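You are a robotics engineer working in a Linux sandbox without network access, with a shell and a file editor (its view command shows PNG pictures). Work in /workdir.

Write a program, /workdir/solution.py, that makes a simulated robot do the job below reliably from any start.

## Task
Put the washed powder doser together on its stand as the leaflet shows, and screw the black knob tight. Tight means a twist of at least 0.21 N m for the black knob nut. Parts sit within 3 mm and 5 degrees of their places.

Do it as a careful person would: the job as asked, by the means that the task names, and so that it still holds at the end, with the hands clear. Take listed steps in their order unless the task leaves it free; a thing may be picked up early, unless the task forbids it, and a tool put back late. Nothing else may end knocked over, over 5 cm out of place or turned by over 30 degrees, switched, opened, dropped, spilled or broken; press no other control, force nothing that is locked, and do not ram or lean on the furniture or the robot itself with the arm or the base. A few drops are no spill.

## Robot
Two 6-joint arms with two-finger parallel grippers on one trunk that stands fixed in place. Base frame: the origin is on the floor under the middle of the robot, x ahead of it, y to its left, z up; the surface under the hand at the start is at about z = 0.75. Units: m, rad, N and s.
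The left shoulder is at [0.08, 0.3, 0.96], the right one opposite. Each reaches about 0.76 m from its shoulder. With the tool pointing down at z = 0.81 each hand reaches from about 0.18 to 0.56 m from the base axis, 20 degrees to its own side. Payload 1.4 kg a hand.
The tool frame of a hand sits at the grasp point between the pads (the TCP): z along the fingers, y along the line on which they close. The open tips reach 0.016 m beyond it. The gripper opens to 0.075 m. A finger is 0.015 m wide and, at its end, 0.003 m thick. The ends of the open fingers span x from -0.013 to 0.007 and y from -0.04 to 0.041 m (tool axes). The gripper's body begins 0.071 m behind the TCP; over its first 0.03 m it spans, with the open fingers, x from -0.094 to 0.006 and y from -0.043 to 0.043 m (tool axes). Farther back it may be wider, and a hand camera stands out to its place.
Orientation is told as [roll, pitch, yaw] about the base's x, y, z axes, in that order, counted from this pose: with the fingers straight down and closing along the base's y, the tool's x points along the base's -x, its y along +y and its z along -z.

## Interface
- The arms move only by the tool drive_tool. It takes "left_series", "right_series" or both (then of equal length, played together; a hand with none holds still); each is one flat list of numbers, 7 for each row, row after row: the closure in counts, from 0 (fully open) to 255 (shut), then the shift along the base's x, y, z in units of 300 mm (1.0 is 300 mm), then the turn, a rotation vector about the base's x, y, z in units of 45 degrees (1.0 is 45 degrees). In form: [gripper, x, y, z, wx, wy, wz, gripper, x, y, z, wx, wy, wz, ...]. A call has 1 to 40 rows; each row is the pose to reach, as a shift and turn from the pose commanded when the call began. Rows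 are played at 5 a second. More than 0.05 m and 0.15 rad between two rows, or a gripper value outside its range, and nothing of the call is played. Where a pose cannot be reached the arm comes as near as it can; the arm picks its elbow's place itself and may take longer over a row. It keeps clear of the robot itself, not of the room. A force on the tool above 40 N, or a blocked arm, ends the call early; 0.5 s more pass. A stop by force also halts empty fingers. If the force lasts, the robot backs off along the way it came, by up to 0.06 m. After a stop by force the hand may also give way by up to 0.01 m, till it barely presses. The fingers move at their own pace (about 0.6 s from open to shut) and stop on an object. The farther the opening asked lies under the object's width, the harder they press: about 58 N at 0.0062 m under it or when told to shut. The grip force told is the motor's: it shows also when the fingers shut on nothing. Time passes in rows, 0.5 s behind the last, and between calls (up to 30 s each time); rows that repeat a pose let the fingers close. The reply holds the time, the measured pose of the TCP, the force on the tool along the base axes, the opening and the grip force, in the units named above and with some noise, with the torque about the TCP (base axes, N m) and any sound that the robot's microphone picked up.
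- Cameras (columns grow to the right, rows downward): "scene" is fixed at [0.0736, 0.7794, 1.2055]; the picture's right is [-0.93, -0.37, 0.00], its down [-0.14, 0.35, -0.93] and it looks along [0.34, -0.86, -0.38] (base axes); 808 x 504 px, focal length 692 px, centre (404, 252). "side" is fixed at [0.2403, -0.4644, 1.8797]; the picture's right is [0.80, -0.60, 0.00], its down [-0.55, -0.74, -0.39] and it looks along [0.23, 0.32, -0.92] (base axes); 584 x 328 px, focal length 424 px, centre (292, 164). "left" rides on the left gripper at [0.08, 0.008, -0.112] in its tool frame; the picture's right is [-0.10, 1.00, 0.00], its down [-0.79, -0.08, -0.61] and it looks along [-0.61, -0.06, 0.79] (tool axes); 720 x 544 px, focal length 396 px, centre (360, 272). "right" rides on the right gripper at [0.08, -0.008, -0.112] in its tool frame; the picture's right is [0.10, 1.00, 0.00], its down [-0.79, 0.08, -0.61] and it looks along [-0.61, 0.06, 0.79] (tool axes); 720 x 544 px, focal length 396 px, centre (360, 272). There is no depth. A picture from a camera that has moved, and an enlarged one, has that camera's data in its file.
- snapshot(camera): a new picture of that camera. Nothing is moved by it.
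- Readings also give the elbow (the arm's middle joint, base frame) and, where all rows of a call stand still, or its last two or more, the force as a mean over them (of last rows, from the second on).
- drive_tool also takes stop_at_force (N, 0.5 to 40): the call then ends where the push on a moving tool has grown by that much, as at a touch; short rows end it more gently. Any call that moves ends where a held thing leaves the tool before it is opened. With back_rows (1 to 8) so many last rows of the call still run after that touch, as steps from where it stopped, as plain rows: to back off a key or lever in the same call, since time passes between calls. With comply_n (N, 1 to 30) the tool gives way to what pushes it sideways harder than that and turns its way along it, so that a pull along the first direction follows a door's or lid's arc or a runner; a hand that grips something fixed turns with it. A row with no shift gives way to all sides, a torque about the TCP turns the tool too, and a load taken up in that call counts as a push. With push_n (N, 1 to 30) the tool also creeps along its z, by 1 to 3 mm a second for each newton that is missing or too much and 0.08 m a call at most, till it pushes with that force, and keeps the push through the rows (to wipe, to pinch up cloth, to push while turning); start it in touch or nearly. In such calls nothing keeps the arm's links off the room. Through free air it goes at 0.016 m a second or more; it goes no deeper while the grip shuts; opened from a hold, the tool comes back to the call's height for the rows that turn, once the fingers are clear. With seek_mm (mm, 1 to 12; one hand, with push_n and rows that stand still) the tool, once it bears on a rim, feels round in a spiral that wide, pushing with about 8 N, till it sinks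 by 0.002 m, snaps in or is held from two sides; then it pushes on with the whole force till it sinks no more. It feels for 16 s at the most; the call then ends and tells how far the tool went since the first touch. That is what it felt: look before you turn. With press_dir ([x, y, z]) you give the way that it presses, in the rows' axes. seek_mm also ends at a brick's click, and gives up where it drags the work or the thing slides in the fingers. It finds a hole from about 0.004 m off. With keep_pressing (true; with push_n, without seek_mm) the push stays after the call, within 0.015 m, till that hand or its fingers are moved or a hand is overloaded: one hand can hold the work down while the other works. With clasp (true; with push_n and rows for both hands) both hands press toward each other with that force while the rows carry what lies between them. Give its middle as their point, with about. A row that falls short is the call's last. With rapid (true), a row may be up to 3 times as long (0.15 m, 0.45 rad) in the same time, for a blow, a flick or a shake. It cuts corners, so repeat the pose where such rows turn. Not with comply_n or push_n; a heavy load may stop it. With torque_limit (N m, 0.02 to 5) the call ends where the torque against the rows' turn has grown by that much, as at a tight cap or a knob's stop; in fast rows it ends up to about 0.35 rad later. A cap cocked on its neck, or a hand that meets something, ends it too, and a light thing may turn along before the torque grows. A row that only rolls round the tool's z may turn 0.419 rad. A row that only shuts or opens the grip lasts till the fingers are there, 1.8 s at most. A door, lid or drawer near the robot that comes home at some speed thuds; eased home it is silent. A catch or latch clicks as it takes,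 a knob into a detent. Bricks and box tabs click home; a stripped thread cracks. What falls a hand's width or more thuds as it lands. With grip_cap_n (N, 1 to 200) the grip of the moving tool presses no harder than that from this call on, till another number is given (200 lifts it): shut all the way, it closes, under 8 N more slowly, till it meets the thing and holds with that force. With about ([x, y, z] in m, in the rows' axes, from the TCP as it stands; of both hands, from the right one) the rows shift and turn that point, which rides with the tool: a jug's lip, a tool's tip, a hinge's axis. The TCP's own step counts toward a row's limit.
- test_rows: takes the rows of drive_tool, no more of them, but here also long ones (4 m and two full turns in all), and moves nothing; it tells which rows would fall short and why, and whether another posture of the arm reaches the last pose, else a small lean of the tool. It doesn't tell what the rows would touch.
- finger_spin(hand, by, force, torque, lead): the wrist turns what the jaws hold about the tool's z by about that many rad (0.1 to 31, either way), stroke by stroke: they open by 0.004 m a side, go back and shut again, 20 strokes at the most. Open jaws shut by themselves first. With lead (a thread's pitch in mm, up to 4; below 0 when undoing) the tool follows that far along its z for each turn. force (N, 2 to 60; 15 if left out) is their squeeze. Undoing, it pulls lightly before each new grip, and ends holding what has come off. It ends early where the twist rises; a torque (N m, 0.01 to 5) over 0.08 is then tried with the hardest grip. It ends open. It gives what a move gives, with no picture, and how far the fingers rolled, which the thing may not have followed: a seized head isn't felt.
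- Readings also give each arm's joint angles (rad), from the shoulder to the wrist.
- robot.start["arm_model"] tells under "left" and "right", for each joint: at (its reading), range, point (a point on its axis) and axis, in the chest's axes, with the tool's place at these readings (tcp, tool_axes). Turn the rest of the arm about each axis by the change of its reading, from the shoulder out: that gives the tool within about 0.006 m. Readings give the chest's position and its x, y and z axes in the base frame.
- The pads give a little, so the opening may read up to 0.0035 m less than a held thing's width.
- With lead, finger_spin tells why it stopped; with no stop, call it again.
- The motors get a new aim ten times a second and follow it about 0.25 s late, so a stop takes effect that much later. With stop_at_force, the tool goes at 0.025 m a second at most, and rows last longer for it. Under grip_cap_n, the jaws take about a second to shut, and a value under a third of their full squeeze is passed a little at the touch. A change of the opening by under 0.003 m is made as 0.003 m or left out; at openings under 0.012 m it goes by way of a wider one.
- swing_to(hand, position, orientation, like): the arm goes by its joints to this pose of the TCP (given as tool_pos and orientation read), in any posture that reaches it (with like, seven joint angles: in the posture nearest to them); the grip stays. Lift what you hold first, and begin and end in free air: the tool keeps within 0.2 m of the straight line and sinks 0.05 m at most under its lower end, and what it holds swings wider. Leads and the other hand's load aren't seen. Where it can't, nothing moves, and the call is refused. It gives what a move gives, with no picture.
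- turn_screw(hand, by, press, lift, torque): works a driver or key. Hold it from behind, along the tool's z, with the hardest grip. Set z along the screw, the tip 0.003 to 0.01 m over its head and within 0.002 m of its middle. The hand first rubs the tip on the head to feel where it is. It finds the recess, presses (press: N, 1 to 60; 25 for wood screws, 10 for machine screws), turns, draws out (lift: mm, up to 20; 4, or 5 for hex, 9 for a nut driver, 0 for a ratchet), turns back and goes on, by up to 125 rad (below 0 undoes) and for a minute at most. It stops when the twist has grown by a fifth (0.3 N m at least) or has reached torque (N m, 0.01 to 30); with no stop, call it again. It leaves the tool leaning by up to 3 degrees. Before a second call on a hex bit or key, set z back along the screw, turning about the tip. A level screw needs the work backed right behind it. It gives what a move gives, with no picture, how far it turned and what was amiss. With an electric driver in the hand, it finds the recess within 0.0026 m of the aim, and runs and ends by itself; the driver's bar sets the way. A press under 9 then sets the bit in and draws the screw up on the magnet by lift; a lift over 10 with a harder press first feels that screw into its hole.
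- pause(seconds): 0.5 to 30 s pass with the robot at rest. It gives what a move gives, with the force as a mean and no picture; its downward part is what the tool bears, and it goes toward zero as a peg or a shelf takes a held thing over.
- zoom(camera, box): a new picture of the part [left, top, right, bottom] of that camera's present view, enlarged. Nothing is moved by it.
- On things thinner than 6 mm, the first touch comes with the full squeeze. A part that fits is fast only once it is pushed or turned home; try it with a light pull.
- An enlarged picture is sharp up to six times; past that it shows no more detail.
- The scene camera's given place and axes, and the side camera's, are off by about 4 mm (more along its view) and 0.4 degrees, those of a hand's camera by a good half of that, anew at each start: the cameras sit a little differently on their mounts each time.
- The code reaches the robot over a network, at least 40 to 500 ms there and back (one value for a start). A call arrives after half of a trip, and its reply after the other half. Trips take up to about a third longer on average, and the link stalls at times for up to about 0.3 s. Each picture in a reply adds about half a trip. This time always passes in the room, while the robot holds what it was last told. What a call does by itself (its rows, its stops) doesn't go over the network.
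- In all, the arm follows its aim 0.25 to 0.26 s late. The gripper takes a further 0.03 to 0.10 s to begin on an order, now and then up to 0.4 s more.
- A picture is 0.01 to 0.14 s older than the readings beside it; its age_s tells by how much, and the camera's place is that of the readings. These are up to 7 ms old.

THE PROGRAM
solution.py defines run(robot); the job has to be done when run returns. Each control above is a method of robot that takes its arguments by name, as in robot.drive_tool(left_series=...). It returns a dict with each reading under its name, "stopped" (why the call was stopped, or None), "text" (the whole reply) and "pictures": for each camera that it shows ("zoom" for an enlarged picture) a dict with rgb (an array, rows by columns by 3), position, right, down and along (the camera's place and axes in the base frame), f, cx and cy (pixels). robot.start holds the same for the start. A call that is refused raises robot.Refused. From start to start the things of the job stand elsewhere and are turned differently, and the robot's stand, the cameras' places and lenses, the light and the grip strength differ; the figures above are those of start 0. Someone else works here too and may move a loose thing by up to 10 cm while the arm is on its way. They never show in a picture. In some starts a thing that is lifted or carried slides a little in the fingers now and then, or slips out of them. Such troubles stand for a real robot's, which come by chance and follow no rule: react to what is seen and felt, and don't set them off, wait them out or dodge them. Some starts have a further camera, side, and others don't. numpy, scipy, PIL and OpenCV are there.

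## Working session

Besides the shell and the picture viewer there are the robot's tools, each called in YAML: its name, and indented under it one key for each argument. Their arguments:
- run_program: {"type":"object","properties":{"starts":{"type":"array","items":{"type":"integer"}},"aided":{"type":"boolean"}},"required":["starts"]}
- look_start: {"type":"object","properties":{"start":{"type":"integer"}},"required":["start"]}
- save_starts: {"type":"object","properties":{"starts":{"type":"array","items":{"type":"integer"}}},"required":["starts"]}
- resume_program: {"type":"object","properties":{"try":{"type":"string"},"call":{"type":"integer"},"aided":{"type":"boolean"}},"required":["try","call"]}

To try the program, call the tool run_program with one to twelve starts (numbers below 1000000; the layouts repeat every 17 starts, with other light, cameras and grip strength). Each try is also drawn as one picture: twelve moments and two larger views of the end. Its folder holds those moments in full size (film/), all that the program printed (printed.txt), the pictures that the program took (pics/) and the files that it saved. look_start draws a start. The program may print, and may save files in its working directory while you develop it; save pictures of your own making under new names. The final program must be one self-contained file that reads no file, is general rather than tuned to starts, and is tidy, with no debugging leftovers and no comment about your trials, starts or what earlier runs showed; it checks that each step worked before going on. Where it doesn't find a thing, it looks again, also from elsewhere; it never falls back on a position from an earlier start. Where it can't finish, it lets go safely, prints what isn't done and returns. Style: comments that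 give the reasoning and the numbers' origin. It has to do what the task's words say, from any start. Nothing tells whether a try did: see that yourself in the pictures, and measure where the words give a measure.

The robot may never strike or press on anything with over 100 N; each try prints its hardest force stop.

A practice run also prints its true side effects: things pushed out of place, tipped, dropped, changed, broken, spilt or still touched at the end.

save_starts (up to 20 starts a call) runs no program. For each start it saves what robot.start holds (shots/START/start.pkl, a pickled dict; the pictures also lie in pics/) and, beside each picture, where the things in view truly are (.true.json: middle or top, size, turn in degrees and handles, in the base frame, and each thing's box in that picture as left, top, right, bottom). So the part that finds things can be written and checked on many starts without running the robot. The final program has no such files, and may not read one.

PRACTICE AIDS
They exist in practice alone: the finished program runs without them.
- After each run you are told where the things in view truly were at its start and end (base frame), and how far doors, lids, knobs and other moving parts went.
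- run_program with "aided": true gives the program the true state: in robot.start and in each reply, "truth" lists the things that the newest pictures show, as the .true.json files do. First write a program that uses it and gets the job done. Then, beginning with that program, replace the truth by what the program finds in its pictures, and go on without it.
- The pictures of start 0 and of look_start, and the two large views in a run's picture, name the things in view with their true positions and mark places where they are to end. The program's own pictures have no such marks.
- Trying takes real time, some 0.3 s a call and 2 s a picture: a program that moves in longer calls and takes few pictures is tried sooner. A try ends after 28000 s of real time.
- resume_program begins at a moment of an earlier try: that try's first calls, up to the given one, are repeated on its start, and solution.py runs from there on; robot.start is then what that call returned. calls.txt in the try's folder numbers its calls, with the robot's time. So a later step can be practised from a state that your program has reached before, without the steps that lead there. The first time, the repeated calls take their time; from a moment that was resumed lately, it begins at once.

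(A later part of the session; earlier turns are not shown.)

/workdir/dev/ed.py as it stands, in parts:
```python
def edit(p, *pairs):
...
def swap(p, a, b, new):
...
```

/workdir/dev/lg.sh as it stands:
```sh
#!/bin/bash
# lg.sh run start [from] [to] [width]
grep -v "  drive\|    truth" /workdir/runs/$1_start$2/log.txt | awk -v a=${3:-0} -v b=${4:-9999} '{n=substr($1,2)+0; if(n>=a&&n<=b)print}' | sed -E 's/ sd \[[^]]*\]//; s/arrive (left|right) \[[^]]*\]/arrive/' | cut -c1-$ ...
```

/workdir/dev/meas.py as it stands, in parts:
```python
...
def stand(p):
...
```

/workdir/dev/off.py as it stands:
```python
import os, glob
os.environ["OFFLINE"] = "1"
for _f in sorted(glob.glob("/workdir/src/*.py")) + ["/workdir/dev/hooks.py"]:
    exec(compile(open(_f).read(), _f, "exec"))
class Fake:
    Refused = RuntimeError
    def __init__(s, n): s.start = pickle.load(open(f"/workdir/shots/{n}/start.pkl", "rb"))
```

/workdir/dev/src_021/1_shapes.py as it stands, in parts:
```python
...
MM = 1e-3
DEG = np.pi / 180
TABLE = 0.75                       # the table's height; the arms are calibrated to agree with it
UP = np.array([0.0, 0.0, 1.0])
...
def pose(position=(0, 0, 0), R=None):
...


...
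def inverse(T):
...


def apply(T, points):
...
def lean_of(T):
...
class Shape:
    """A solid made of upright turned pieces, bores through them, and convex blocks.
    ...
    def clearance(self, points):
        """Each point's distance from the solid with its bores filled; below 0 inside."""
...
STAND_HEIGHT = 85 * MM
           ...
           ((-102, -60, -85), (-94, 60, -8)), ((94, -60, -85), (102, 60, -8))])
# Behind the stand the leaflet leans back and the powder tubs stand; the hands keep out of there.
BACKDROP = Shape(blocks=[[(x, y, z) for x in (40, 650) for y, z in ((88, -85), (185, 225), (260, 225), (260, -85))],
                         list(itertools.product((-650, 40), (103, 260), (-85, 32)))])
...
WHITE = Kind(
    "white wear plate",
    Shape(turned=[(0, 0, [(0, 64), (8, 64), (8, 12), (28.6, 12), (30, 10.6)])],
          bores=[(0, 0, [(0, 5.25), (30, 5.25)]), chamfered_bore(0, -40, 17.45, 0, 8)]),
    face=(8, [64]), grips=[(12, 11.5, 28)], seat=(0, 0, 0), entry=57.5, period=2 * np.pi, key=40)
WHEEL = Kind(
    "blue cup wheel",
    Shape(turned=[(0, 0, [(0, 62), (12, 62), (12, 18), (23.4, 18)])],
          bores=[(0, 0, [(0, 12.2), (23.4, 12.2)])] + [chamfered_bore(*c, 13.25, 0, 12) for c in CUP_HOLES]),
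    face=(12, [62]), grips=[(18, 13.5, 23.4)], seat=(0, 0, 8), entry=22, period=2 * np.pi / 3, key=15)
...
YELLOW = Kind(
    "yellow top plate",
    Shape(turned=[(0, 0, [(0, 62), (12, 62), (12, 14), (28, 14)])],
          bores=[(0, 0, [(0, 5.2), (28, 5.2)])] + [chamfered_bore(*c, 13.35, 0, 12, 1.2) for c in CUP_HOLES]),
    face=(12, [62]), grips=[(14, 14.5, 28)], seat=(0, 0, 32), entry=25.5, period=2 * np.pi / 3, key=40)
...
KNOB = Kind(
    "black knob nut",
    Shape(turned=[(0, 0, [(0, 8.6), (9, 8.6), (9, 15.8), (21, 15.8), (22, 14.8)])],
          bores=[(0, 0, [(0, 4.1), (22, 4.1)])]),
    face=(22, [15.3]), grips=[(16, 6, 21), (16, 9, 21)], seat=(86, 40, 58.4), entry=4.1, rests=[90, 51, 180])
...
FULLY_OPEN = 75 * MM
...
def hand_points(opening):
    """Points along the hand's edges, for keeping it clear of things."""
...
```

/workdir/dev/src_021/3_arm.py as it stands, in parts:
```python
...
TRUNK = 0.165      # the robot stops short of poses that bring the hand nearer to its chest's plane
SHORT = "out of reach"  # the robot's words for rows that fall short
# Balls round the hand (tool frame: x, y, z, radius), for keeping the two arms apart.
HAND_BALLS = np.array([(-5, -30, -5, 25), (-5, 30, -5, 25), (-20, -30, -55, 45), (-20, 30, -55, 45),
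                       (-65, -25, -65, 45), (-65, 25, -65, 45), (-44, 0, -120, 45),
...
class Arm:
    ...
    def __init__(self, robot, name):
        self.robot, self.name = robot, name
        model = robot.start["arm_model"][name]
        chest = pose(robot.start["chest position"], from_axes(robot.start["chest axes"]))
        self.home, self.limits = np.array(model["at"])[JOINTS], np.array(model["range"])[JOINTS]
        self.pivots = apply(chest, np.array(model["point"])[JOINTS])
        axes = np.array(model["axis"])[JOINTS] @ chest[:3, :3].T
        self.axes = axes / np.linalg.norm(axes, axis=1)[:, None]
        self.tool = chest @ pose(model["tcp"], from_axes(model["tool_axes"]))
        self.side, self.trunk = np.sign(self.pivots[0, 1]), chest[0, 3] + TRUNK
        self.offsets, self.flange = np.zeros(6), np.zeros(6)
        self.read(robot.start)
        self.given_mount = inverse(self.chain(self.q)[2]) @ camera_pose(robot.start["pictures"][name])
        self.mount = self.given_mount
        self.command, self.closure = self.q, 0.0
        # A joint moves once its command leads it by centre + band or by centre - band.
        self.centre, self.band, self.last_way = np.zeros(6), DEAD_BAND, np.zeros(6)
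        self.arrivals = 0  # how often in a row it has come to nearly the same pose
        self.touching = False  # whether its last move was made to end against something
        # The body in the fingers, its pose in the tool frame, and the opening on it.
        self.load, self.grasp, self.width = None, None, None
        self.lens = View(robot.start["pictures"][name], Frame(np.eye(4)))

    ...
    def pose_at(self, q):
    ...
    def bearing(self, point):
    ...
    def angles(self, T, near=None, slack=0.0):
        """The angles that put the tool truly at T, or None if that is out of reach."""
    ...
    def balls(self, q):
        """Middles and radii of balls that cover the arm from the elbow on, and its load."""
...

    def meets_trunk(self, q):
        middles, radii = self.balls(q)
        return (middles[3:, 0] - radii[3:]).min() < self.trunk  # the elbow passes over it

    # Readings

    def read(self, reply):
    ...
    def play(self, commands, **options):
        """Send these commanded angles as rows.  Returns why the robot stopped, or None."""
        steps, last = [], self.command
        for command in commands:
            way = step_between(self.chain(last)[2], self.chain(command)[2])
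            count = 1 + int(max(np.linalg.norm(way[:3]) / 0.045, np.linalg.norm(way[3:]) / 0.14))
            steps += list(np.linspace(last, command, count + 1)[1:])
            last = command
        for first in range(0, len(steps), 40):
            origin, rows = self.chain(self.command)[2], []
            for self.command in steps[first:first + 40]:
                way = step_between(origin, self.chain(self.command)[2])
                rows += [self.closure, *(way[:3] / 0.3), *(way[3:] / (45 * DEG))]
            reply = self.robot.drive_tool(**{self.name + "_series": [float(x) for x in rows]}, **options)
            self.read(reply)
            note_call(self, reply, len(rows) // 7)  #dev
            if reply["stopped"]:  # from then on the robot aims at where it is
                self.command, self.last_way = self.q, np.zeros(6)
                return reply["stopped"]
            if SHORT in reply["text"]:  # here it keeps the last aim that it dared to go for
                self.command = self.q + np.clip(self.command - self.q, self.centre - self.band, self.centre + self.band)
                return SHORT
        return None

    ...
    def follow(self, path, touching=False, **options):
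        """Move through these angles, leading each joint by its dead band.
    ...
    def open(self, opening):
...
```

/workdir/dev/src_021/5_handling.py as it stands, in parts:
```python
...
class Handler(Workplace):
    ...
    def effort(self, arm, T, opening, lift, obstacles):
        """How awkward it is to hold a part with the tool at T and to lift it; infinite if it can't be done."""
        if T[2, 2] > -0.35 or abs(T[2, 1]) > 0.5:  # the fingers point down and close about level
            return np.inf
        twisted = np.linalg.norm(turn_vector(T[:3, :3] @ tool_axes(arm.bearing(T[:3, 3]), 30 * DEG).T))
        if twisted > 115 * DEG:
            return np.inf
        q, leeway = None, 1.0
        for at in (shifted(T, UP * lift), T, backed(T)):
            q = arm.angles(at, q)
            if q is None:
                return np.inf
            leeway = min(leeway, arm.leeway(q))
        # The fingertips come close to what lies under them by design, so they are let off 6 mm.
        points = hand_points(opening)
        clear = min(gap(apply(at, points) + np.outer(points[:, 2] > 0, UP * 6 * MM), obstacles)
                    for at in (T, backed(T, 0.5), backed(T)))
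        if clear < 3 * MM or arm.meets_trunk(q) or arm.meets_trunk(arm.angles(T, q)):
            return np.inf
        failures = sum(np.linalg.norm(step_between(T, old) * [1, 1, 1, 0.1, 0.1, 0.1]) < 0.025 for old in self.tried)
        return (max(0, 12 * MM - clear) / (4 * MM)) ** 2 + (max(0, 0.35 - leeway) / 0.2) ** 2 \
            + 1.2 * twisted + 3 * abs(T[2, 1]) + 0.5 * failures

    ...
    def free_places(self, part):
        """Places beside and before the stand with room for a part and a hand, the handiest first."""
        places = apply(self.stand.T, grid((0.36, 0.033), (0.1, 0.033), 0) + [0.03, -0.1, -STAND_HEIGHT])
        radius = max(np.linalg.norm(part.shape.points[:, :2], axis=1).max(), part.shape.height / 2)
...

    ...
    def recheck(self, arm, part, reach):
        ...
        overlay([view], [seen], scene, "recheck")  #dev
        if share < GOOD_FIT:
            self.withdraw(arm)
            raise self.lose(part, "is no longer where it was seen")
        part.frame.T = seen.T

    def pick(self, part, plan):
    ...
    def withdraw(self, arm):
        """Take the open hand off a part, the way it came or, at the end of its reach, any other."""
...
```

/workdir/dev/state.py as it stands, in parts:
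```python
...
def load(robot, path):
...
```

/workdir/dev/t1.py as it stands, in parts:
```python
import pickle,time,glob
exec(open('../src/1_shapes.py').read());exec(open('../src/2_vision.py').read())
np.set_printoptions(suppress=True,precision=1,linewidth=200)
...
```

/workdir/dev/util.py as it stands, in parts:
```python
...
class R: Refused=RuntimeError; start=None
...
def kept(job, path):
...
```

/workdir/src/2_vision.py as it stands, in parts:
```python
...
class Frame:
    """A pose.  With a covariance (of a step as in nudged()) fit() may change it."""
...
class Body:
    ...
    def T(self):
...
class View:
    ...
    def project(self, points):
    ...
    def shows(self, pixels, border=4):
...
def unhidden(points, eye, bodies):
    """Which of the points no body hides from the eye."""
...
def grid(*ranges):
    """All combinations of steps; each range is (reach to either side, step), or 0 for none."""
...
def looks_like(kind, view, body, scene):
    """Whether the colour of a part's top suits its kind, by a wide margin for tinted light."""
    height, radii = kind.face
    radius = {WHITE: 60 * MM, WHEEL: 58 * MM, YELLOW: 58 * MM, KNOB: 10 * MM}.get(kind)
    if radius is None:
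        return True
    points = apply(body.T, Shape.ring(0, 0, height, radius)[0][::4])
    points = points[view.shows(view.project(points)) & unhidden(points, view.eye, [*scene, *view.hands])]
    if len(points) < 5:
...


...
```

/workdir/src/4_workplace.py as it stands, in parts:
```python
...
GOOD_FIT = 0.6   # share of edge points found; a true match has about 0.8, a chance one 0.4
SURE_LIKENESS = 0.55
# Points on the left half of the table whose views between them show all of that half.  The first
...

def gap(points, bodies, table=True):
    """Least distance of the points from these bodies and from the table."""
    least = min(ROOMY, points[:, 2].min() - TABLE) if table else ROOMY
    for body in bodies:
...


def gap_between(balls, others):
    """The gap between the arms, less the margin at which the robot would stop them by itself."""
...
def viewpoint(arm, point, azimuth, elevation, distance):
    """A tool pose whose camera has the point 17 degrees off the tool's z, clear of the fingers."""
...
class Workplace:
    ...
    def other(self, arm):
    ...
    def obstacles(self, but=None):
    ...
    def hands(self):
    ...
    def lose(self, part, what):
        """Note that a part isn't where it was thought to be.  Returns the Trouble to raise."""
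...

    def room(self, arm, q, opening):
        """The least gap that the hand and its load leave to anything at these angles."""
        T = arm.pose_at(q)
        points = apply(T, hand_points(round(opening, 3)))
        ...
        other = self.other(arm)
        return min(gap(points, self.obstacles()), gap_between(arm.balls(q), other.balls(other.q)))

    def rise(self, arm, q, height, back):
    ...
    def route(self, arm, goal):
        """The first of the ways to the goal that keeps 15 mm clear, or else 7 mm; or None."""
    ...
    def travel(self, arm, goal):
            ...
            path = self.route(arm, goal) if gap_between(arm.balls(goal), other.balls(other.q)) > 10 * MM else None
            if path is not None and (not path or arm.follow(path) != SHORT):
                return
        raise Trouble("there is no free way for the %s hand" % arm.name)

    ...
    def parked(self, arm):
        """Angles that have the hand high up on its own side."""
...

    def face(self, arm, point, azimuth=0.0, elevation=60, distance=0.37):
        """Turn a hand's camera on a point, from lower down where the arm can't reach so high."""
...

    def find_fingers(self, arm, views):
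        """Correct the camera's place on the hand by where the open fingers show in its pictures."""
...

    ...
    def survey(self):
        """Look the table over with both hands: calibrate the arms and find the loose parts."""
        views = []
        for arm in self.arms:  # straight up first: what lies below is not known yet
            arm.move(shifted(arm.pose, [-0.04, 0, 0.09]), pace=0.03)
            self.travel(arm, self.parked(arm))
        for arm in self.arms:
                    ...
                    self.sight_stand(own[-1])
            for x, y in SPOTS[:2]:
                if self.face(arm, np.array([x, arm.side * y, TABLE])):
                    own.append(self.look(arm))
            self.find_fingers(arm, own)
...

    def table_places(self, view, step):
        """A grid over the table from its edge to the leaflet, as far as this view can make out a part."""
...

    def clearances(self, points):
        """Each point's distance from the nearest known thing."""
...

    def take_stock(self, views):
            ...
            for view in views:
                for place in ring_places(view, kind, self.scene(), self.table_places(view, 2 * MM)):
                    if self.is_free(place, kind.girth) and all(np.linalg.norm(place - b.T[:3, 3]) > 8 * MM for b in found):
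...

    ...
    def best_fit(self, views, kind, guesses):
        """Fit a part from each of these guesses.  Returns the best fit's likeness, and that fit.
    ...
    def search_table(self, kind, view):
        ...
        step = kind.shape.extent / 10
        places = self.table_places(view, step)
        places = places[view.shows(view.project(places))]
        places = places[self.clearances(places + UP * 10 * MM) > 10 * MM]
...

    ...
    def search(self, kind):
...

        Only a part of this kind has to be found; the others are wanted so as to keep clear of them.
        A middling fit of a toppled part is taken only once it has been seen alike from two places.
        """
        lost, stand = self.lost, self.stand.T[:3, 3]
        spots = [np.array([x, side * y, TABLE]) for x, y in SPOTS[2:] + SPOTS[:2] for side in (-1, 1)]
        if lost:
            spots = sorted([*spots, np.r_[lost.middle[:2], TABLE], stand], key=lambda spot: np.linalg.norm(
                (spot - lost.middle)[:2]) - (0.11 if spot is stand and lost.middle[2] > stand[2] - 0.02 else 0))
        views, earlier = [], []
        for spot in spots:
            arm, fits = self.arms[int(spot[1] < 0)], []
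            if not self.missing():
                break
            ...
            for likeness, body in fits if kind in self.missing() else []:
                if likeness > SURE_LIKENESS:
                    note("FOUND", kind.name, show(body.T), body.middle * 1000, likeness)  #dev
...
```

View /tmp/a.jpg

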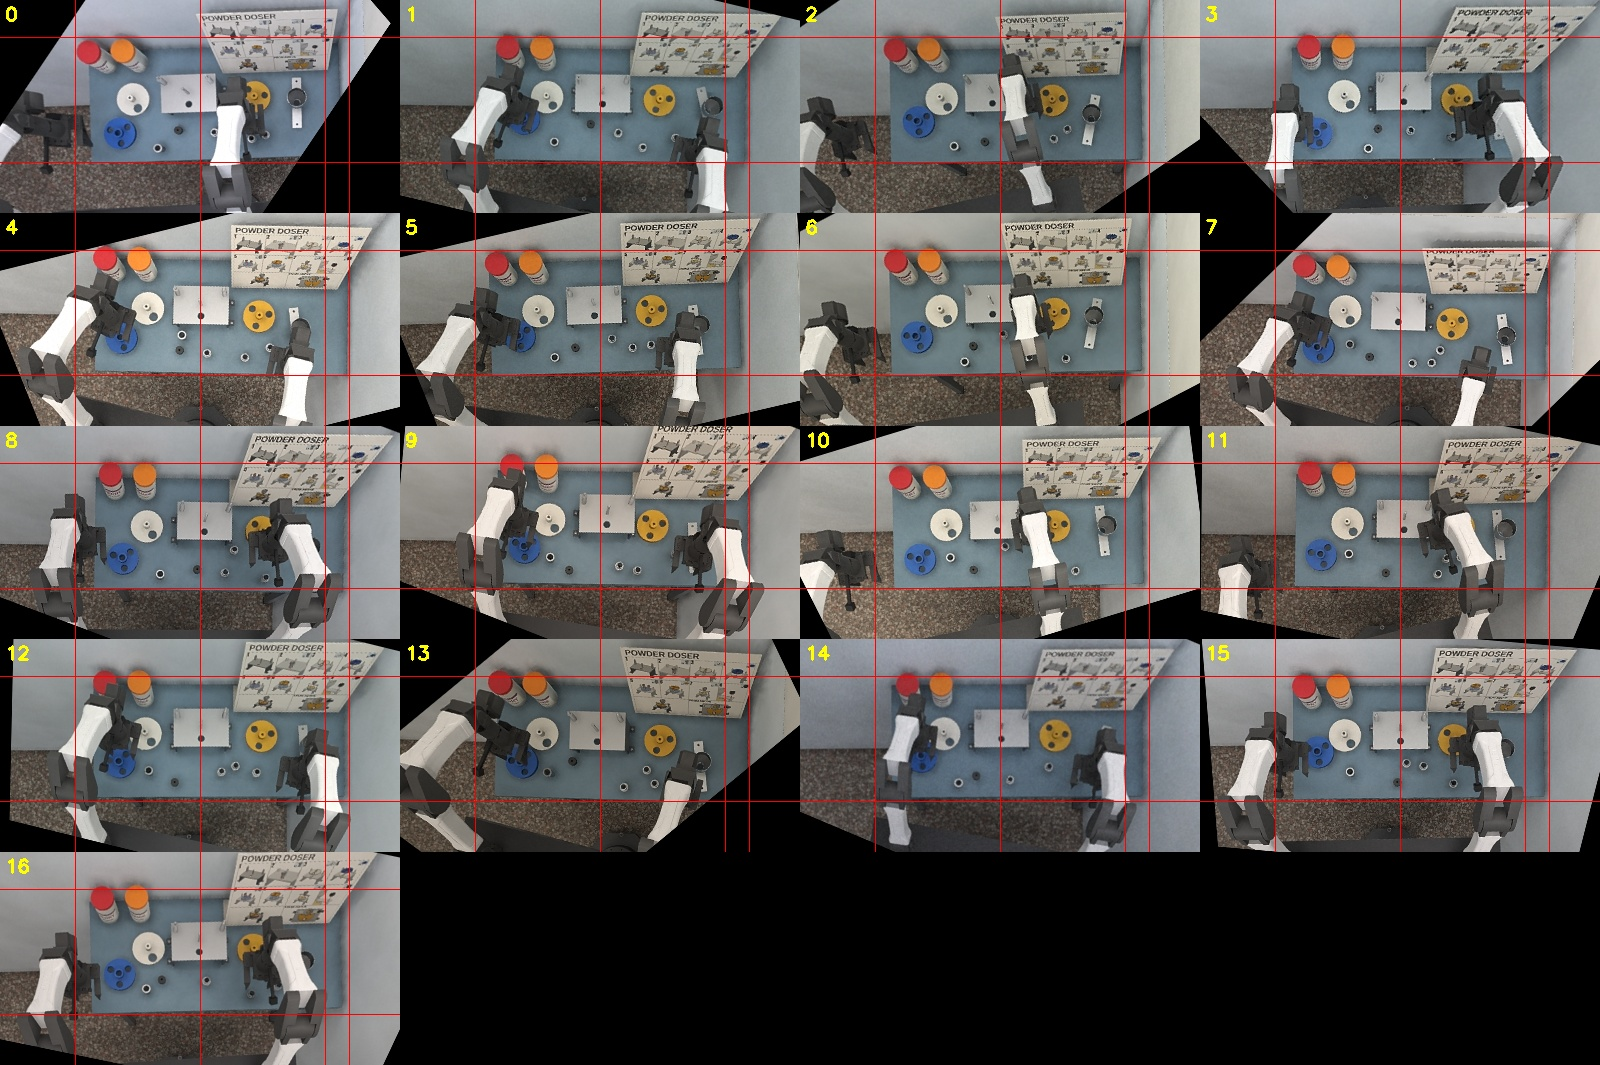

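```bash
cd /workdir/dev && cat > t21.py <<'EOF'
exec(open('off.py').read()); exec(open('state.py').read()); exec(open('util.py').read())
for run,call in (('022_start24',188),('022_start1',234),('022_start22',261),('022_start9',199),('022_start1',334)):
    d='/workdir/runs/'+run
    job=load(R(),sorted(glob.glob(d+'/state_*.pkl'))[0])
    for c in (call,call+1,call+2):
        f=d+'/view_%d.pkl'%c
        if not os.path.exists(f): f=d+'/view_%03d.pkl'%c
        if os.path.exists(f):
            kept(job,f); arm=job.arms[1]
            m,r=arm.balls(arm.q); x=apply(inverse(job.stand.T),m)[:,0]
            print(run,c,'balls',((x+r)*1000).round(),'hand',apply(inverse(job.stand.T)@arm.pose,hand_points(0.075))[:,0].max(),'q',arm.q.round(2).tolist())
            break
print(job.arms[1].limits.tolist())
EOF
python3 t21.py; cd ..; dev/lg.sh 022 24 186 204 330 | grep -v "candidate\|best_fit\|vote" | sed -e 's/F \[.*Mz//' | cut -c1-300
```

```text
022_start24 189 balls [378.0 411.0 443.0 476.0 508.0 541.0 573.0 546.0 527.0 474.0 555.0 502.0 571.0 527.0 540.0 487.0 464.0] hand 0.5734721111339357 q [-0.51, 0.63, 0.87, 1.58, 1.43, -0.23]
022_start1 235 balls [379.0 411.0 443.0 475.0 507.0 540.0 571.0 544.0 527.0 473.0 554.0 500.0 570.0 525.0 539.0 486.0 465.0] hand 0.5724079206393978 q [-0.5, 0.66, 0.8, 1.57, 1.45, -0.3]
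022_start22 262 balls [376.0 409.0 442.0 475.0 508.0 542.0 579.0 554.0 549.0 492.0 572.0 516.0 582.0 536.0 549.0 504.0 487.0] hand 0.5829288665933305 q [-0.54, 0.59, 1.0, 1.27, 1.46, -0.27]
022_start9 200 balls [352.0 389.0 426.0 463.0 501.0 538.0 571.0 541.0 525.0 470.0 552.0 498.0 567.0 521.0 536.0 485.0 465.0] hand 0.5683755348539692 q [-0.7, 0.33, 1.35, 1.36, 1.46, -0.38]
022_start1 335 balls [337.0 377.0 416.0 456.0 496.0 536.0 568.0 535.0 511.0 459.0 541.0 489.0 559.0 516.0 530.0 473.0 449.0] hand 0.5627796758579092 q [-0.68, 0.32, 1.37, 1.43, 1.47, -0.42]
[[-2.58309, 3.01942], [-1.53589, 2.05949], [0.03491, 3.05433], [-1.53589, 1.53589], [0.03491, 3.10669], [-2.05949, 2.05949]]
[198 905s] TROUBLE there is no free way for the right hand
[198 905s] CHECKPOINT lost198 call 198
[202 913s] TROUBLE there is no free way for the right hand
[202 913s] CHECKPOINT lost202 call 202
```

```bash
cd /workdir; grep "^\[\(18[3-9]\|19[0-9]\|20[0-2]\) " runs/022_start24/log.txt | grep "drive" | sed -e 's/F \[[^]]*\]//' | cut -c1-420; cat dev/hooks.py | sed -n 1,80p
```

```text
[184 872s]   drive left 11 t=513 [369.5 421.0 977.9] w=75.2 g=0 lead [ -3.9  11.9 -12.4  -1.1  -5.6  -7.6]  Mz 0.01  
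[188 884s]   drive right 11 t=520 [ 417.8 -474.8 1006.6] w=74.4 g=0 lead [ -70.7  146.9 -158.2 -203.3   16.0  -19.7]  Mz -0.03 stopped in row 11 (right hand): the arm was blocked (forearm on something outside); the commanded pose is now the measured one stops so far: 1 | stopped in row 11 (right hand): the arm was blocked (forearm on something outside); the commanded pose is now the measured one
[192 895s]   drive left 11 t=527 [461.3 544.0 989.3] w=75.2 g=0 lead [ -5.3  27.0 -32.8  17.5 -10.0 -10.6]  Mz 0.03  stops so far: 1
[196 902s]   drive right 10 t=531 [ 421.5 -476.6 1006.3] w=74.4 g=0 lead [-332.3 -326.5  584.9 -364.8   35.1 -156.8]  Mz 0.00  right hand out of reach, approached as far as the arm can: row 1 (row 1: joint 4 at its end (1 is at the shoulder); short by 0.005 m and 0.035 rad) | stops so far: 1
[197 904s]   drive left 14 t=534 [ 328.2  378.9 1023.8] w=75.2 g=0 lead [ -1.3  -5.0  10.6 -26.0  -1.6  -0.1]  Mz -0.01  stops so far: 1
[198 905s]   drive right 10 t=535 [ 421.5 -476.6 1006.3] w=74.4 g=0 lead [-332.3 -326.5  584.9 -364.8   35.1 -156.8]  Mz 0.00  right hand out of reach, approached as far as the arm can: row 2 (row 2: joint 4 at its end (1 is at the shoulder); short by 0.006 m and 0.017 rad) | stops so far: 1
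[199 908s]   drive left 18 t=540 [ 486.3  106.6 1021.4] w=75.2 g=0 lead [ -5.5  20.1 -20.4   0.4  -3.0  -8.0]  Mz -0.01  stops so far: 1
[201 912s]   drive left 18 t=544 [ 325.6  378.9 1020.3] w=75.2 g=0 lead [ -7.2   3.8  -0.9   4.8  -9.9 -13.9]  Mz 0.02  stops so far: 1
[202 913s]   drive right 26 t=545 [ 421.6 -476.6 1006.3] w=74.4 g=0 lead [1088.0  183.7 -298.8 -353.6  136.7  285.9]  Mz -0.02  right hand out of reach, approached as far as the arm can: row 1 (row 1: joint 4 at its end (1 is at the shoulder); short by 0.005 m and 0.0 rad) | stops so far: 1
# ---- development hooks
import pickle, time, os
np.set_printoptions(suppress=True, precision=1, linewidth=220, floatmode="fixed")
LOGF = open("log.txt", "a") if not os.environ.get("OFFLINE") else None
CALLS = [0]
T0 = time.time()
def note(*a):
    s = "[%d %.0fs] " % (CALLS[0], time.time() - T0) + " ".join(("%.2f" % x if isinstance(x, float) else str(x)) for x in a)
    if LOGF: LOGF.write(s + "\n"); LOGF.flush()
    else: print(s)
def note_call(arm, reply, n):
    t = reply["text"]
    extra = [l for l in t.split("\n") if any(w in l.lower() for w in ("sound", "reach", "stop", "thud", "click", "crack", "slip", "left the"))]
    T = arm.pose
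    note("  drive", arm.name, n, "t=%.0f" % reply.get("clock", -1), T[:3, 3] * 1000, "w=%.1f" % (arm.opening * 1000), "g=%.0f" % reply[arm.name + "_grip_force"], "lead", (arm.command - arm.q) * 1000,
         "F", np.array(reply[arm.name + "_ft_force"]), "Mz %.2f" % arm.torque[2], reply["stopped"] or "", " | ".join(extra)[:300])
def show(T): return "%s yaw %.1f lean %.1f" % (T[:3, 3] * 1000, yaw_of(T) / DEG, lean_of(T) / DEG)
def overlay(views, bodies, scene, tag):
    ims = []
    for view in views:
        im = cv2.resize(np.ascontiguousarray(view.rgb[..., ::-1]), None, fx=1.5, fy=1.5, interpolation=cv2.INTER_CUBIC)
        for k, b in enumerate(bodies):
            p, _ = visible_edges(view, b, list(bodies) + [s for s in scene if s not in bodies])
            for u in view.project(apply(b.T, p)):
                cv2.circle(im, tuple(int(x) for x in ((u + .5) * 1.5 - .5) * 16), 14, (0, 0, 255) if b.kind else (0, 255, 0), -1, cv2.LINE_AA, 4)
        ims.append(cv2.resize(im[::-1, ::-1], (int(im.shape[1] * 816 / im.shape[0]), 816)))
    cv2.imwrite("ov_%03d_%s.jpg" % (CALLS[0], tag.replace(" ", "_")), np.hstack(ims))
class Counted:
    def __init__(self, robot):
        self.r = robot; self.start = robot.start; self.Refused = robot.Refused; self.replies = []
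    def __getattr__(self, name):
        f = getattr(self.r, name)
        def call(**k):
            CALLS[0] += 1
            r = f(**k)
            if "truth" in r and name in ("snapshot", "zoom") and TRUTH:
                note("    truth", "; ".join("%s %d,%d,%d y%d t%d" % (t["name"].split()[-1] if "plate" not in t["name"] else t["name"].split()[0], *(round(x * 1000) for x in t["centre"]), t["yaw"], t["tilt"]) for t in r["truth"] if "leaf" not in t["name"]))
            return r
        return call
    def __reduce__(self): return (int, ())
TRUTH = False
```

```bash
cd /workdir; grep -oh "stopped in row [0-9]* ([a-z ]*): [^;|]*" runs/*/log.txt | sed -e 's/stopped in row [0-9]* ([a-z ]*): //' -e 's/[0-9.]\+/N/g' | sort | uniq -c | sort -rn | head; grep -oh "(row [0-9]*: [^;]*;" runs/01[6-9]*/log.txt runs/02*/log.txt | sed -e 's/[0-9.]\+/N/g' | sort | uniq -c | sort -rn | head; cat dev/r2.py; cat dev/r10.py; cat dev/ed.py; cat dev/t13.py
```

```text
     38 the held thing left the tool
     22 the arm was blocked (forearm on something outside)
     20 the arm was blocked
      4 the arm was blocked (hand on something outside)
     36 (row N: the arm would meet the robot's body;
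     36 (row N: joint N at its end (N is at the shoulder);
      8 (row N: the arm would meet the other arm;
import traceback
def keep_views(job):
    """dev only: keep the views that are taken while something is lost or toppled"""
    look = job.look
    def looking(arm, *a, **k):
        v = look(arm, *a, **k)
        if job.lost or any(lean_of(b.T) > 10 * DEG or b.T[2, 3] > .79 for b in job.loose):
            pickle.dump(dict(png=cv2.imencode(".png", v.rgb)[1], f=v.f, cx=v.centre[0] + .5, cy=v.centre[1] + .5, T=v.frame.T, arm=job.arms.index(arm),
                             qs=[x.q for x in job.arms], openings=[x.opening for x in job.arms]), open("view_%03d.pkl" % CALLS[0], "wb"))
        return v
    job.look = looking
    search = job.search
    def searching(kind):
        if job.lost: save(job, "lost%d" % CALLS[0])
        return search(kind)
    job.search = searching
def run(robot):
    global TRUTH
    TRUTH = True
    job = Job(Counted(robot))
    keep_views(job)
    try:
        try:
            job.survey(); job.search(ORDER[0]); save(job, "0")
            job.work()
            print("DONE")
        except (Trouble, Impasse) as t:
            note("IMPASSE", t); print("IMPASSE", t)
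        job.leave()
    except Exception:
        note(traceback.format_exc()); print(traceback.format_exc()[-300:])
import random
def run(robot):
    """dev only: tip parts out of the fingers over the table or the stand, look for them, stand them up again"""
    global TRUTH
    TRUTH = True
    job = Job(Counted(robot)); keep_views(job)
    rng = random.Random(int(abs(robot.start["left_tool_pos"][0]) * 1e4) + int(abs(robot.start["right_tool_pos"][1]) * 1e4))
    seats = job.seats
    job.seats = lambda kind: seats(SPOUT if kind is CUP else kind)
    try:
        job.survey(); job.search(ORDER[0]); save(job, "0")
        for kind in (KNOB, CUP, SPOUT, HOPPER, CUP, KNOB):
            goal = job.stand.T @ pose(kind.seat + [0, -0.04 * (kind is CUP), 0])
            try:
                part = rng.choice([p for p in job.loose if p.kind is kind])
                plan = next(job.plans(part, part.T, [goal])); arm = plan.arm
                job.pick(part, plan)
                for k in range(200):
                    on = kind is not HOPPER and rng.random() < .35
                    place = apply(job.stand.T, [rng.uniform(-.06, .06), rng.uniform(-.04, .0), 0]) if on else rng.choice(job.free_places(part)[:60])
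                    T = pose(place + UP * (.03 if kind is not HOPPER else .06), turn(heading(rng.uniform(0, 6.28)) * rng.uniform(25, 50) * DEG) @ plan.goal[:3, :3]) @ inverse(arm.grasp)
                    q = arm.angles(T)
                    if q is not None and job.room(arm, q, .06) > 6 * MM and not arm.meets_trunk(q): break
                job.travel(arm, q)
                arm.closure = 255 * max(0, 1 - (arm.opening + .008) / .075); arm.play([arm.command] * 3)
                q = arm.q; arm.move(shifted(arm.pose, [-.01, 0, .04])); arm.closure = 255.; arm.play([arm.command] * 4)
                note("INJECTED DROP", kind.name, on, place * 1000)
                job.check_grip(arm)
            except (Trouble, StopIteration, IndexError) as t: note("TROUBLE", t)
            for k in range(6):
                try:
                    if any(a.load for a in job.arms): job.put_away(next(a for a in job.arms if a.load))
                    if job.lost: job.search(kind)
                    part = [p for p in job.loose if p.kind is kind][-1]
                    if lean_of(part.T) < 10 * DEG and part.T[2, 3] < .78: break
                    save(job, "det%d" % CALLS[0])
                    plan = job.detour(part, Body(kind.shape, Frame(goal)))
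                    job.pick(part, plan); job.set_down(plan.arm, plan.goal); note("SET DOWN", show(plan.goal))
                except Trouble as t: note("TROUBLE", t)
                except (Impasse, IndexError) as t: note("IMPASSE", t); break
            job.arms[0].robot.snapshot(camera="scene")
            if time.time() - T0 > 1900: break
    except Exception:
        note(traceback.format_exc()); print(traceback.format_exc()[-300:])
def edit(p, *pairs):
    p='/workdir/src/'+p; s=open(p).read()
    for a,b in pairs:
        assert s.count(a)==1,(p,a,s.count(a))
        s=s.replace(a,b)
    open(p,'w').write(s)
def swap(p, a, b, new):
    p='/workdir/src/'+p; s=open(p).read()
    i=s.index(a); j=s.index(b,i+1) if b else len(s)
    open(p,'w').write(s[:i]+new+s[j:])
# survey offline on the runs' pictures
import sys, resource
src=sys.argv[1]
import os,glob
os.environ["OFFLINE"]="1"
for _f in sorted(glob.glob(src+"/*.py"))+["/workdir/dev/hooks.py"]: exec(compile(open(_f).read(),_f,"exec"))
exec(open('state.py').read()); exec(open('util.py').read())
def note(*a): pass
for d in sorted(glob.glob('/workdir/runs/01[35]_start*')):
    if not os.path.exists(d+'/state_0.pkl'): continue
    job=load(R,d+'/state_0.pkl'); old=job.loose; job.loose=[]
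    P=[p[:-4] for p in sorted(glob.glob(d+'/pics/*.png')) if not '/000_' in p][:12]
    t=time.time(); views=[]
    for p in P:
        v=view_of(job,p); v.hands=[Body(hand_shape(FULLY_OPEN),Frame(v.arm.pose))]; views.append(v)
    st=[find_stand(v) for v in (views[0],views[6])]; t1=time.time()
    job.take_stock(views)
    err=[min([np.linalg.norm(b.T[:2,3]-o.T[:2,3])*1000 for b in job.loose if b.kind is o.kind],default=999) for o in old]
    print(d[-11:],[None if s is None else round(np.linalg.norm(s[:3,3]-job.stand.T[:3,3])*1000) for s in st],len(job.loose),np.round(err),'%.0fs %.0fs'%(t1-t,time.time()-t1),resource.getrusage(0).ru_maxrss//1024,'MB',flush=True)
```

```bash
cd /workdir; grep -H "meet the robot's body" runs/01[6-9]*/log.txt runs/02*/log.txt | sed -e 's/w=.*(row/ (row/' | cut -c1-170 | head -20; grep -H "the arm was blocked;" runs/01[6-9]*/log.txt runs/02*/log.txt | cut -c1-110 | head
```

```text
runs/016_start10/log.txt:[149 322s]   drive right 7 t=291 [ 283.7 -456.7  806.3]  (row 5: the arm would meet the robot's body; short by 0.011 m and 0.0 rad)
runs/016_start10/log.txt:[151 323s]   drive right 7 t=292 [ 293.2 -462.7  796.8]  (row 3: the arm would meet the robot's body; short by 0.005 m and 0.017 rad)
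runs/016_start10/log.txt:[153 325s]   drive right 7 t=294 [ 296.5 -466.3  801.0]  (row 4: the arm would meet the robot's body; short by 0.005 m and 0.017 rad)
runs/016_start10/log.txt:[155 327s]   drive right 7 t=296 [ 294.3 -464.8  802.6]  (row 3: the arm would meet the robot's body; short by 0.01 m and 0.017 rad)
runs/016_start10/log.txt:[167 346s]   drive right 7 t=319 [ 283.2 -455.9  806.3]  (row 5: the arm would meet the robot's body; short by 0.011 m and 0.0 rad)
runs/016_start10/log.txt:[169 347s]   drive right 7 t=320 [ 290.5 -463.1  801.2]  (row 3: the arm would meet the robot's body; short by 0.012 m and 0.017 rad)
runs/016_start10/log.txt:[171 349s]   drive right 7 t=322 [ 294.9 -466.9  803.7]  (row 4: the arm would meet the robot's body; short by 0.003 m and 0.0 rad)
runs/016_start10/log.txt:[173 350s]   drive right 7 t=324 [ 294.1 -464.3  803.0]  (row 3: the arm would meet the robot's body; short by 0.012 m and 0.017 rad)
runs/016_start10/log.txt:[185 370s]   drive right 6 t=347 [ 285.0 -457.3  805.3]  (row 4: the arm would meet the robot's body; short by 0.01 m and 0.0 rad)
runs/016_start10/log.txt:[187 371s]   drive right 7 t=348 [ 293.7 -466.3  806.6]  (row 3: the arm would meet the robot's body; short by 0.017 m and 0.035 rad)
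runs/016_start10/log.txt:[189 373s]   drive right 7 t=350 [ 294.0 -465.7  801.8]  (row 4: the arm would meet the robot's body; short by 0.007 m and 0.017 rad)
runs/016_start10/log.txt:[191 375s]   drive right 7 t=352 [ 294.2 -462.5  802.2]  (row 3: the arm would meet the robot's body; short by 0.005 m and 0.017 rad)
runs/016_start10/log.txt:[203 395s]   drive right 6 t=375 [ 281.6 -453.5  804.8]  (row 4: the arm would meet the robot's body; short by 0.012 m and 0.0 rad)
runs/016_start10/log.txt:[205 396s]   drive right 7 t=376 [ 292.8 -464.4  808.9]  (row 3: the arm would meet the robot's body; short by 0.021 m and 0.052 rad)
runs/016_start10/log.txt:[207 398s]   drive right 7 t=378 [ 295.3 -468.2  808.4]  (row 3: the arm would meet the robot's body; short by 0.013 m and 0.035 rad)
runs/016_start10/log.txt:[209 399s]   drive right 7 t=379 [ 296.0 -463.0  807.2]  (row 3: the arm would meet the robot's body; short by 0.015 m and 0.035 rad)
runs/016_start10/log.txt:[221 419s]   drive right 6 t=403 [ 281.1 -455.8  804.3]  (row 4: the arm would meet the robot's body; short by 0.014 m and 0.017 rad)
runs/016_start10/log.txt:[223 420s]   drive right 7 t=404 [ 293.5 -463.6  808.1]  (row 3: the arm would meet the robot's body; short by 0.021 m and 0.052 rad)
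runs/016_start10/log.txt:[225 422s]   drive right 7 t=406 [ 295.3 -465.8  810.4]  (row 3: the arm would meet the robot's body; short by 0.016 m and 0.035 rad)
runs/016_start10/log.txt:[227 424s]   drive right 7 t=407 [ 293.8 -462.9  804.8]  (row 3: the arm would meet the robot's body; short by 0.015 m and 0.035 rad)
runs/016_start12/log.txt:[474 1164s]   drive right 11 t=976 [ 424.6 -468.1 1007.5] w=74.9 lead [ -93.9  187.1 
runs/022_start1/log.txt:[238 871s]   drive right 10 t=574 [ 412.7 -495.4 1002.4] w=74.9 g=0 lead [-305.2 -300.
runs/022_start1/log.txt:[352 1181s]   drive right 10 t=816 [ 321.7 -503.0  999.3] w=74.9 g=0 lead [ 109.4  450
runs/022_start22/log.txt:[214 844s]   drive right 11 t=533 [ 421.0 -532.6  994.1] w=75.0 g=0 lead [-225.9 -284
runs/022_start22/log.txt:[344 1106s]   drive right 11 t=804 [ 415.3 -532.3  991.4] w=74.9 g=0 lead [-212.3 -26
runs/022_start22/log.txt:[391 1200s]   drive right 11 t=909 [ 413.7 -533.7  993.2] w=74.6 g=0 lead [-207.0 -23
runs/022_start9/log.txt:[140 778s]   drive right 10 t=437 [ 433.3 -515.2  995.8] w=74.7 g=0 lead [-290.1 -294.
runs/022_start9/log.txt:[350 1200s]   drive right 11 t=921 [ 420.5 -516.5  992.8] w=74.7 g=0 lead [-265.2 -234
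```

```bash
cd /workdir && cp -r src dev/src_022 && python3 - <<'EOF'
exec(open('dev/ed.py').read())
edit('1_shapes.py',
("""# Behind the stand the leaflet leans back and the powder tubs stand; the hands keep out of there.
""","""# The stand is fixed to a table in a corner of the room.  In its frame these are the table's left
# front corner and, on the right and behind, the walls (good to 15 mm).
TABLE_SPAN = np.array([(-430, -245), (570, 210)]) * MM
# Behind the stand the leaflet leans back and the powder tubs stand; the hands keep out of there.
"""))
edit('3_arm.py',
("""SHORT = "out of reach"  # the robot's words for rows that fall short
""","""SHORT = "out of reach"  # the robot's words for rows that fall short
SLIPPED = "left the tool"  # and for a thing that has slipped out
"""),
("""        for command in commands:
            way = step_between""","""        for command in np.clip(commands, *self.limits.T):
            way = step_between"""),
("""    def meets_trunk(self, q):
        middles, radii = self.balls(q)
        return (middles[3:, 0] - radii[3:]).min() < self.trunk  # the elbow passes over it

""",""),
("self.side, self.trunk = np.sign(self.pivots[0, 1]), chest[0, 3] + TRUNK","self.side, self.trunk = np.sign(self.pivots[0, 1]), chest[0, 3] + TRUNK"))
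swap('4_workplace.py',"SURE_LIKENESS = 0.55","\n\ndef gap(",'''LIKENESS = 0.53  # a stricter measure, see best_fit(); a true match has 0.56 or more, a chance one under 0.5
# Points on the table, in the stand's frame, whose views between them show all of it.  The first
# four show all but what lies behind other things.
SPOTS = np.array([(-300, -120), (-70, -150), (140, -150), (370, -120),
                  (-190, -170), (30, -120), (260, -170), (480, -150), (-330, 40), (-160, 50), (180, 30), (420, 30)]) * MM
''')
edit('4_workplace.py',
('''    def room(self, arm, q, opening):
        """The least gap that the hand and its load leave to anything at these angles."""
''','''    def wall_gap(self, arm, q):
        middles, radii = arm.balls(q)
        farthest = (apply(inverse(self.stand.T), middles)[:, 0] + radii).max() if self.stand else 0
        return TABLE_SPAN[1, 0] - 20 * MM - farthest

    def cramped(self, arm, q):
        """Whether the arm comes too near the wall or the trunk.  Its elbow passes over the trunk."""
        middles, radii = arm.balls(q)
        return (middles[3:, 0] - radii[3:]).min() < arm.trunk or self.wall_gap(arm, q) < 10 * MM

    def room(self, arm, q, opening):
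        """The least gap that the arm and its load leave to anything at these angles."""
'''),
("""        return min(gap(points, self.obstacles()), gap_between(arm.balls(q), other.balls(other.q)))
""","""        return min(gap(points, self.obstacles()), gap_between(arm.balls(q), other.balls(other.q)),
                   self.wall_gap(arm, q))
"""),
("""            if path is not None and (not path or arm.follow(path) != SHORT):
                return
""","""            stopped = SHORT if path is None else path and arm.follow(path)
            if not stopped or SLIPPED in stopped:
                return
            if stopped != SHORT:  # it has met something; back off the way it came
                reached = np.linalg.norm(np.array(path) - arm.q, axis=1).argmin()
                arm.follow([path[max(reached - 1, 0)]], touching=True)
                break
"""),
)
swap('4_workplace.py',"    def face(self","    def find_fingers",'''    def face(self, arm, point, azimuth, elevation=60, distance=0.37):
        """Turn a hand's camera on a point, from as near to this direction as the arm can get."""
        changes = itertools.product(range(-18, elevation - 12, 3), (0, -15, 15, -30, 30))
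        for lower, turned in sorted(changes, key=lambda change: abs(change[0]) + abs(change[1])):
            q = arm.angles(viewpoint(arm, point, azimuth + turned * DEG, (elevation - lower) * DEG,
                                     distance + lower * 4 * MM))
            if q is not None and not self.cramped(arm, q) \\
                    and gap(apply(arm.pose_at(q), hand_points(FULLY_OPEN)), self.obstacles()) > 20 * MM:
                with contextlib.suppress(Trouble):
                    self.travel(arm, q)
                    if arm.opening < FULLY_OPEN - 2 * MM:
                        arm.open(FULLY_OPEN)
                    return True
                break
        return False

    def spots(self):
        return list(apply(self.stand.T, np.c_[SPOTS, np.full(len(SPOTS), -STAND_HEIGHT)]))

''')
edit('4_workplace.py',
("""        for arm in self.arms:
            own = []
""","""        for arm, spots in zip(self.arms, (self.spots()[1::-1], self.spots()[2:4])):
            own = []
"""),
("""            for x, y in SPOTS[:2]:
                if self.face(arm, np.array([x, arm.side * y, TABLE])):
""","""            for spot in spots:
                if self.face(arm, spot, arm.bearing(spot) / 2):
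"""),
("""        spots = [np.array([x, side * y, TABLE]) for x, y in SPOTS[2:] + SPOTS[:2] for side in (-1, 1)]
""","""        spots = self.spots()[4:] + self.spots()[:4]
"""),
("self.table_places(view, 2 * MM)","self.table_places(view, 2 * MM, -15 * MM)"),
("places = self.table_places(view, step)\n","places = self.table_places(view, step, 18 * MM)  # the table's dark rim could pass for the knob\n"),
("""        A middling fit of a toppled part is taken only once it has been seen alike from two places.
""",""),
("views, earlier = [], []","views = []"),
("likeness > SURE_LIKENESS","likeness > LIKENESS"),
)
swap('4_workplace.py',"    def table_places","    def clearances",'''    def table_places(self, view, step, margin):
        """A grid over the table, within a margin, as far as this view can make out a part."""
        (width, depth), middle = (TABLE_SPAN[1] - TABLE_SPAN[0]) / 2 - margin, TABLE_SPAN.mean(0)
        places = grid((width, step), (depth, step), 0) + [*middle, -STAND_HEIGHT]
        places = apply(self.stand.T, places[BACKDROP.clearance(places + UP * 30 * MM) > -25 * MM])
        return places[np.linalg.norm(places - view.eye, axis=1) < 0.6]

''')
edit('5_handling.py',
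("arm.meets_trunk(q) or arm.meets_trunk(arm.angles(T, q))","self.cramped(arm, q) or self.cramped(arm, arm.angles(T, q))"),
("grid((0.36, 0.033), (0.1, 0.033), 0) + [0.03, -0.1, -STAND_HEIGHT]","grid((0.36, 0.03), (0.09, 0.03), 0) + [0.03, -0.095, -STAND_HEIGHT]"),
("""        if share < GOOD_FIT:
            self.withdraw(arm)
            raise self.lose(part, "is no longer where it was seen")
        part.frame.T = seen.T
""","""        # A part that lies, or is up on the stand, is seen from a low angle, with reflections or hardly at all.
        astray = lean_of(part.T) > 10 * DEG or part.T[2, 3] > TABLE + STAND_HEIGHT / 2
        if share > GOOD_FIT - 0.17 * astray:
            part.frame.T = seen.T
        elif count >= 25 or not astray:
            self.withdraw(arm)
            raise self.lose(part, "is no longer where it was seen")
"""))
edit('2_vision.py',
('''    """Whether the colour of a part's top suits its kind, by a wide margin for tinted light."""
    height, radii = kind.face
    radius = {WHITE: 60 * MM, WHEEL: 58 * MM, YELLOW: 58 * MM, KNOB: 10 * MM}.get(kind)
    if radius is None:
        return True
    points = apply(body.T, Shape.ring(0, 0, height, radius)[0][::4])
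''','''    """Whether the colour along a ring on or in a part suits its kind, by a wide margin for tinted light."""
    ring = {WHITE: (8, 60), WHEEL: (12, 58), YELLOW: (12, 58), KNOB: (14, 9)}.get(kind)  # height and radius
    if ring is None:
        return True
    points = apply(body.T, Shape.ring(0, 0, *np.array(ring) * MM)[0][::4])
'''))
s=open('dev/r10.py').read().replace("not arm.meets_trunk(q)","not job.cramped(arm, q)"); open('dev/r10.py','w').write(s)
EOF
grep -n "meets_trunk" src/*.py dev/r*.py
cd dev && cat > t22.py <<'EOF'
exec(open('off.py').read()); exec(open('state.py').read()); exec(open('util.py').read())
import re
def note(*a): pass
ims=[]
for n in range(17):
    f=sorted(glob.glob(f'/workdir/runs/*_start{n}/state_0.pkl'))[-1]
    job=load(R(),f)
    for a in job.arms: a.q=job.parked(a); a.opening=.075; a.trunk=TRUNK
    out=[]
    def travel(arm,q):
        o=job.other(arm)
        if gap_between(arm.balls(q),o.balls(o.q))<.01 or job.route(arm,q) is None:
            o.q=job.parked(o); out.append('c')
            if job.route(arm,q) is None: out.append('NOROUTE')
        arm.q=q
    job.travel=travel
    xs=np.arange(-.43,.57,.004); ys=np.arange(.15,-.245,-.004); X,Y=np.meshgrid(xs,ys)
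    P=apply(job.stand.T,np.dstack([X,Y,0*X-STAND_HEIGHT+.025])).reshape(-1,3)
    cov=np.zeros((2,len(P)))
    for k,spot in enumerate(job.spots()):
        arm=job.arms[k//2] if k<4 else job.arms[int(spot[1]<0)]
        if not job.face(arm,spot,arm.bearing(spot)/2): out.append('--'); continue
        v=copy.copy(arm.lens); v.frame=Frame(arm.pose@arm.mount)
        d=v.eye-spot; out.append('%d/%d'%(np.arcsin(d[2]/np.linalg.norm(d))/DEG,np.linalg.norm(d)*100))
        ok=v.shows(v.project(P),25)&(np.linalg.norm(P-v.eye,axis=1)<.55)
        ok[ok]=unhidden(P[ok],v.eye,[job.stand]+job.hands())
        cov[int(k>=4)]+=ok
    print(n,' '.join(out))
    im=np.dstack([np.minimum(cov[1],3)*60,np.minimum(cov[0],2)*120,np.minimum(cov[0],1)*200]).reshape(*X.shape,3).astype(np.uint8)
    ims.append(cv2.copyMakeBorder(im,2,2,2,2,0,value=(255,255,255)))
ims+=[0*ims[0]]*3
cv2.imwrite('/tmp/a.jpg',np.vstack([np.hstack(ims[k:k+4]) for k in range(0,20,4)]))
EOF
python3 t22.py
```

```text
0 59/36 59/37 59/36 59/37 59/36 59/37 62/35 59/36 56/38 50/40 59/36 56/38
1 59/37 59/36 59/36 59/37 62/35 59/36 59/36 59/36 59/37 56/38 47/41 44/43
2 59/36 59/36 65/34 65/34 59/36 59/36 68/33 74/30 50/40 50/40 59/36 59/36
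3 59/36 59/36 59/36 59/36 59/37 59/36 62/35 59/36 53/39 50/40 56/38 53/39
4 62/35 59/37 59/36 59/37 62/35 59/36 59/36 59/36 59/37 59/36 50/40 47/41
5 59/36 59/36 59/36 59/36 59/36 59/36 59/36 59/36 59/36 53/39 50/40 47/41
6 59/36 59/36 62/35 59/36 59/36 59/37 62/35 62/35 50/40 47/41 59/36 56/38
7 62/35 59/37 59/36 59/37 62/35 59/36 59/36 59/36 59/37 56/38 47/41 44/43
8 59/36 59/36 59/36 59/36 59/37 59/36 59/36 59/36 56/38 50/40 56/38 53/39
9 59/37 59/36 59/36 59/36 62/35 59/37 59/36 59/36 59/36 56/38 53/39 50/40
10 59/36 56/38 65/34 65/34 59/36 59/36 68/33 77/29 50/40 50/40 59/36 59/36
11 59/36 56/38 62/35 62/35 59/36 59/36 68/33 77/29 47/41 50/40 59/37 56/38
12 62/35 59/36 59/36 59/36 65/34 59/36 59/36 59/36 59/36 59/36 50/40 50/40
13 62/35 59/36 59/36 59/37 65/34 59/36 59/36 59/37 59/36 59/36 50/40 47/41
14 62/35 59/36 59/36 59/36 62/35 59/36 59/37 59/36 59/37 59/36 53/39 50/40
15 59/36 59/36 62/35 59/36 59/36 59/36 62/35 59/36 59/36 53/39 59/36 56/38
16 59/36 59/36 59/36 59/36 59/37 59/36 59/37 59/36 53/39 47/41 56/38 53/39
```

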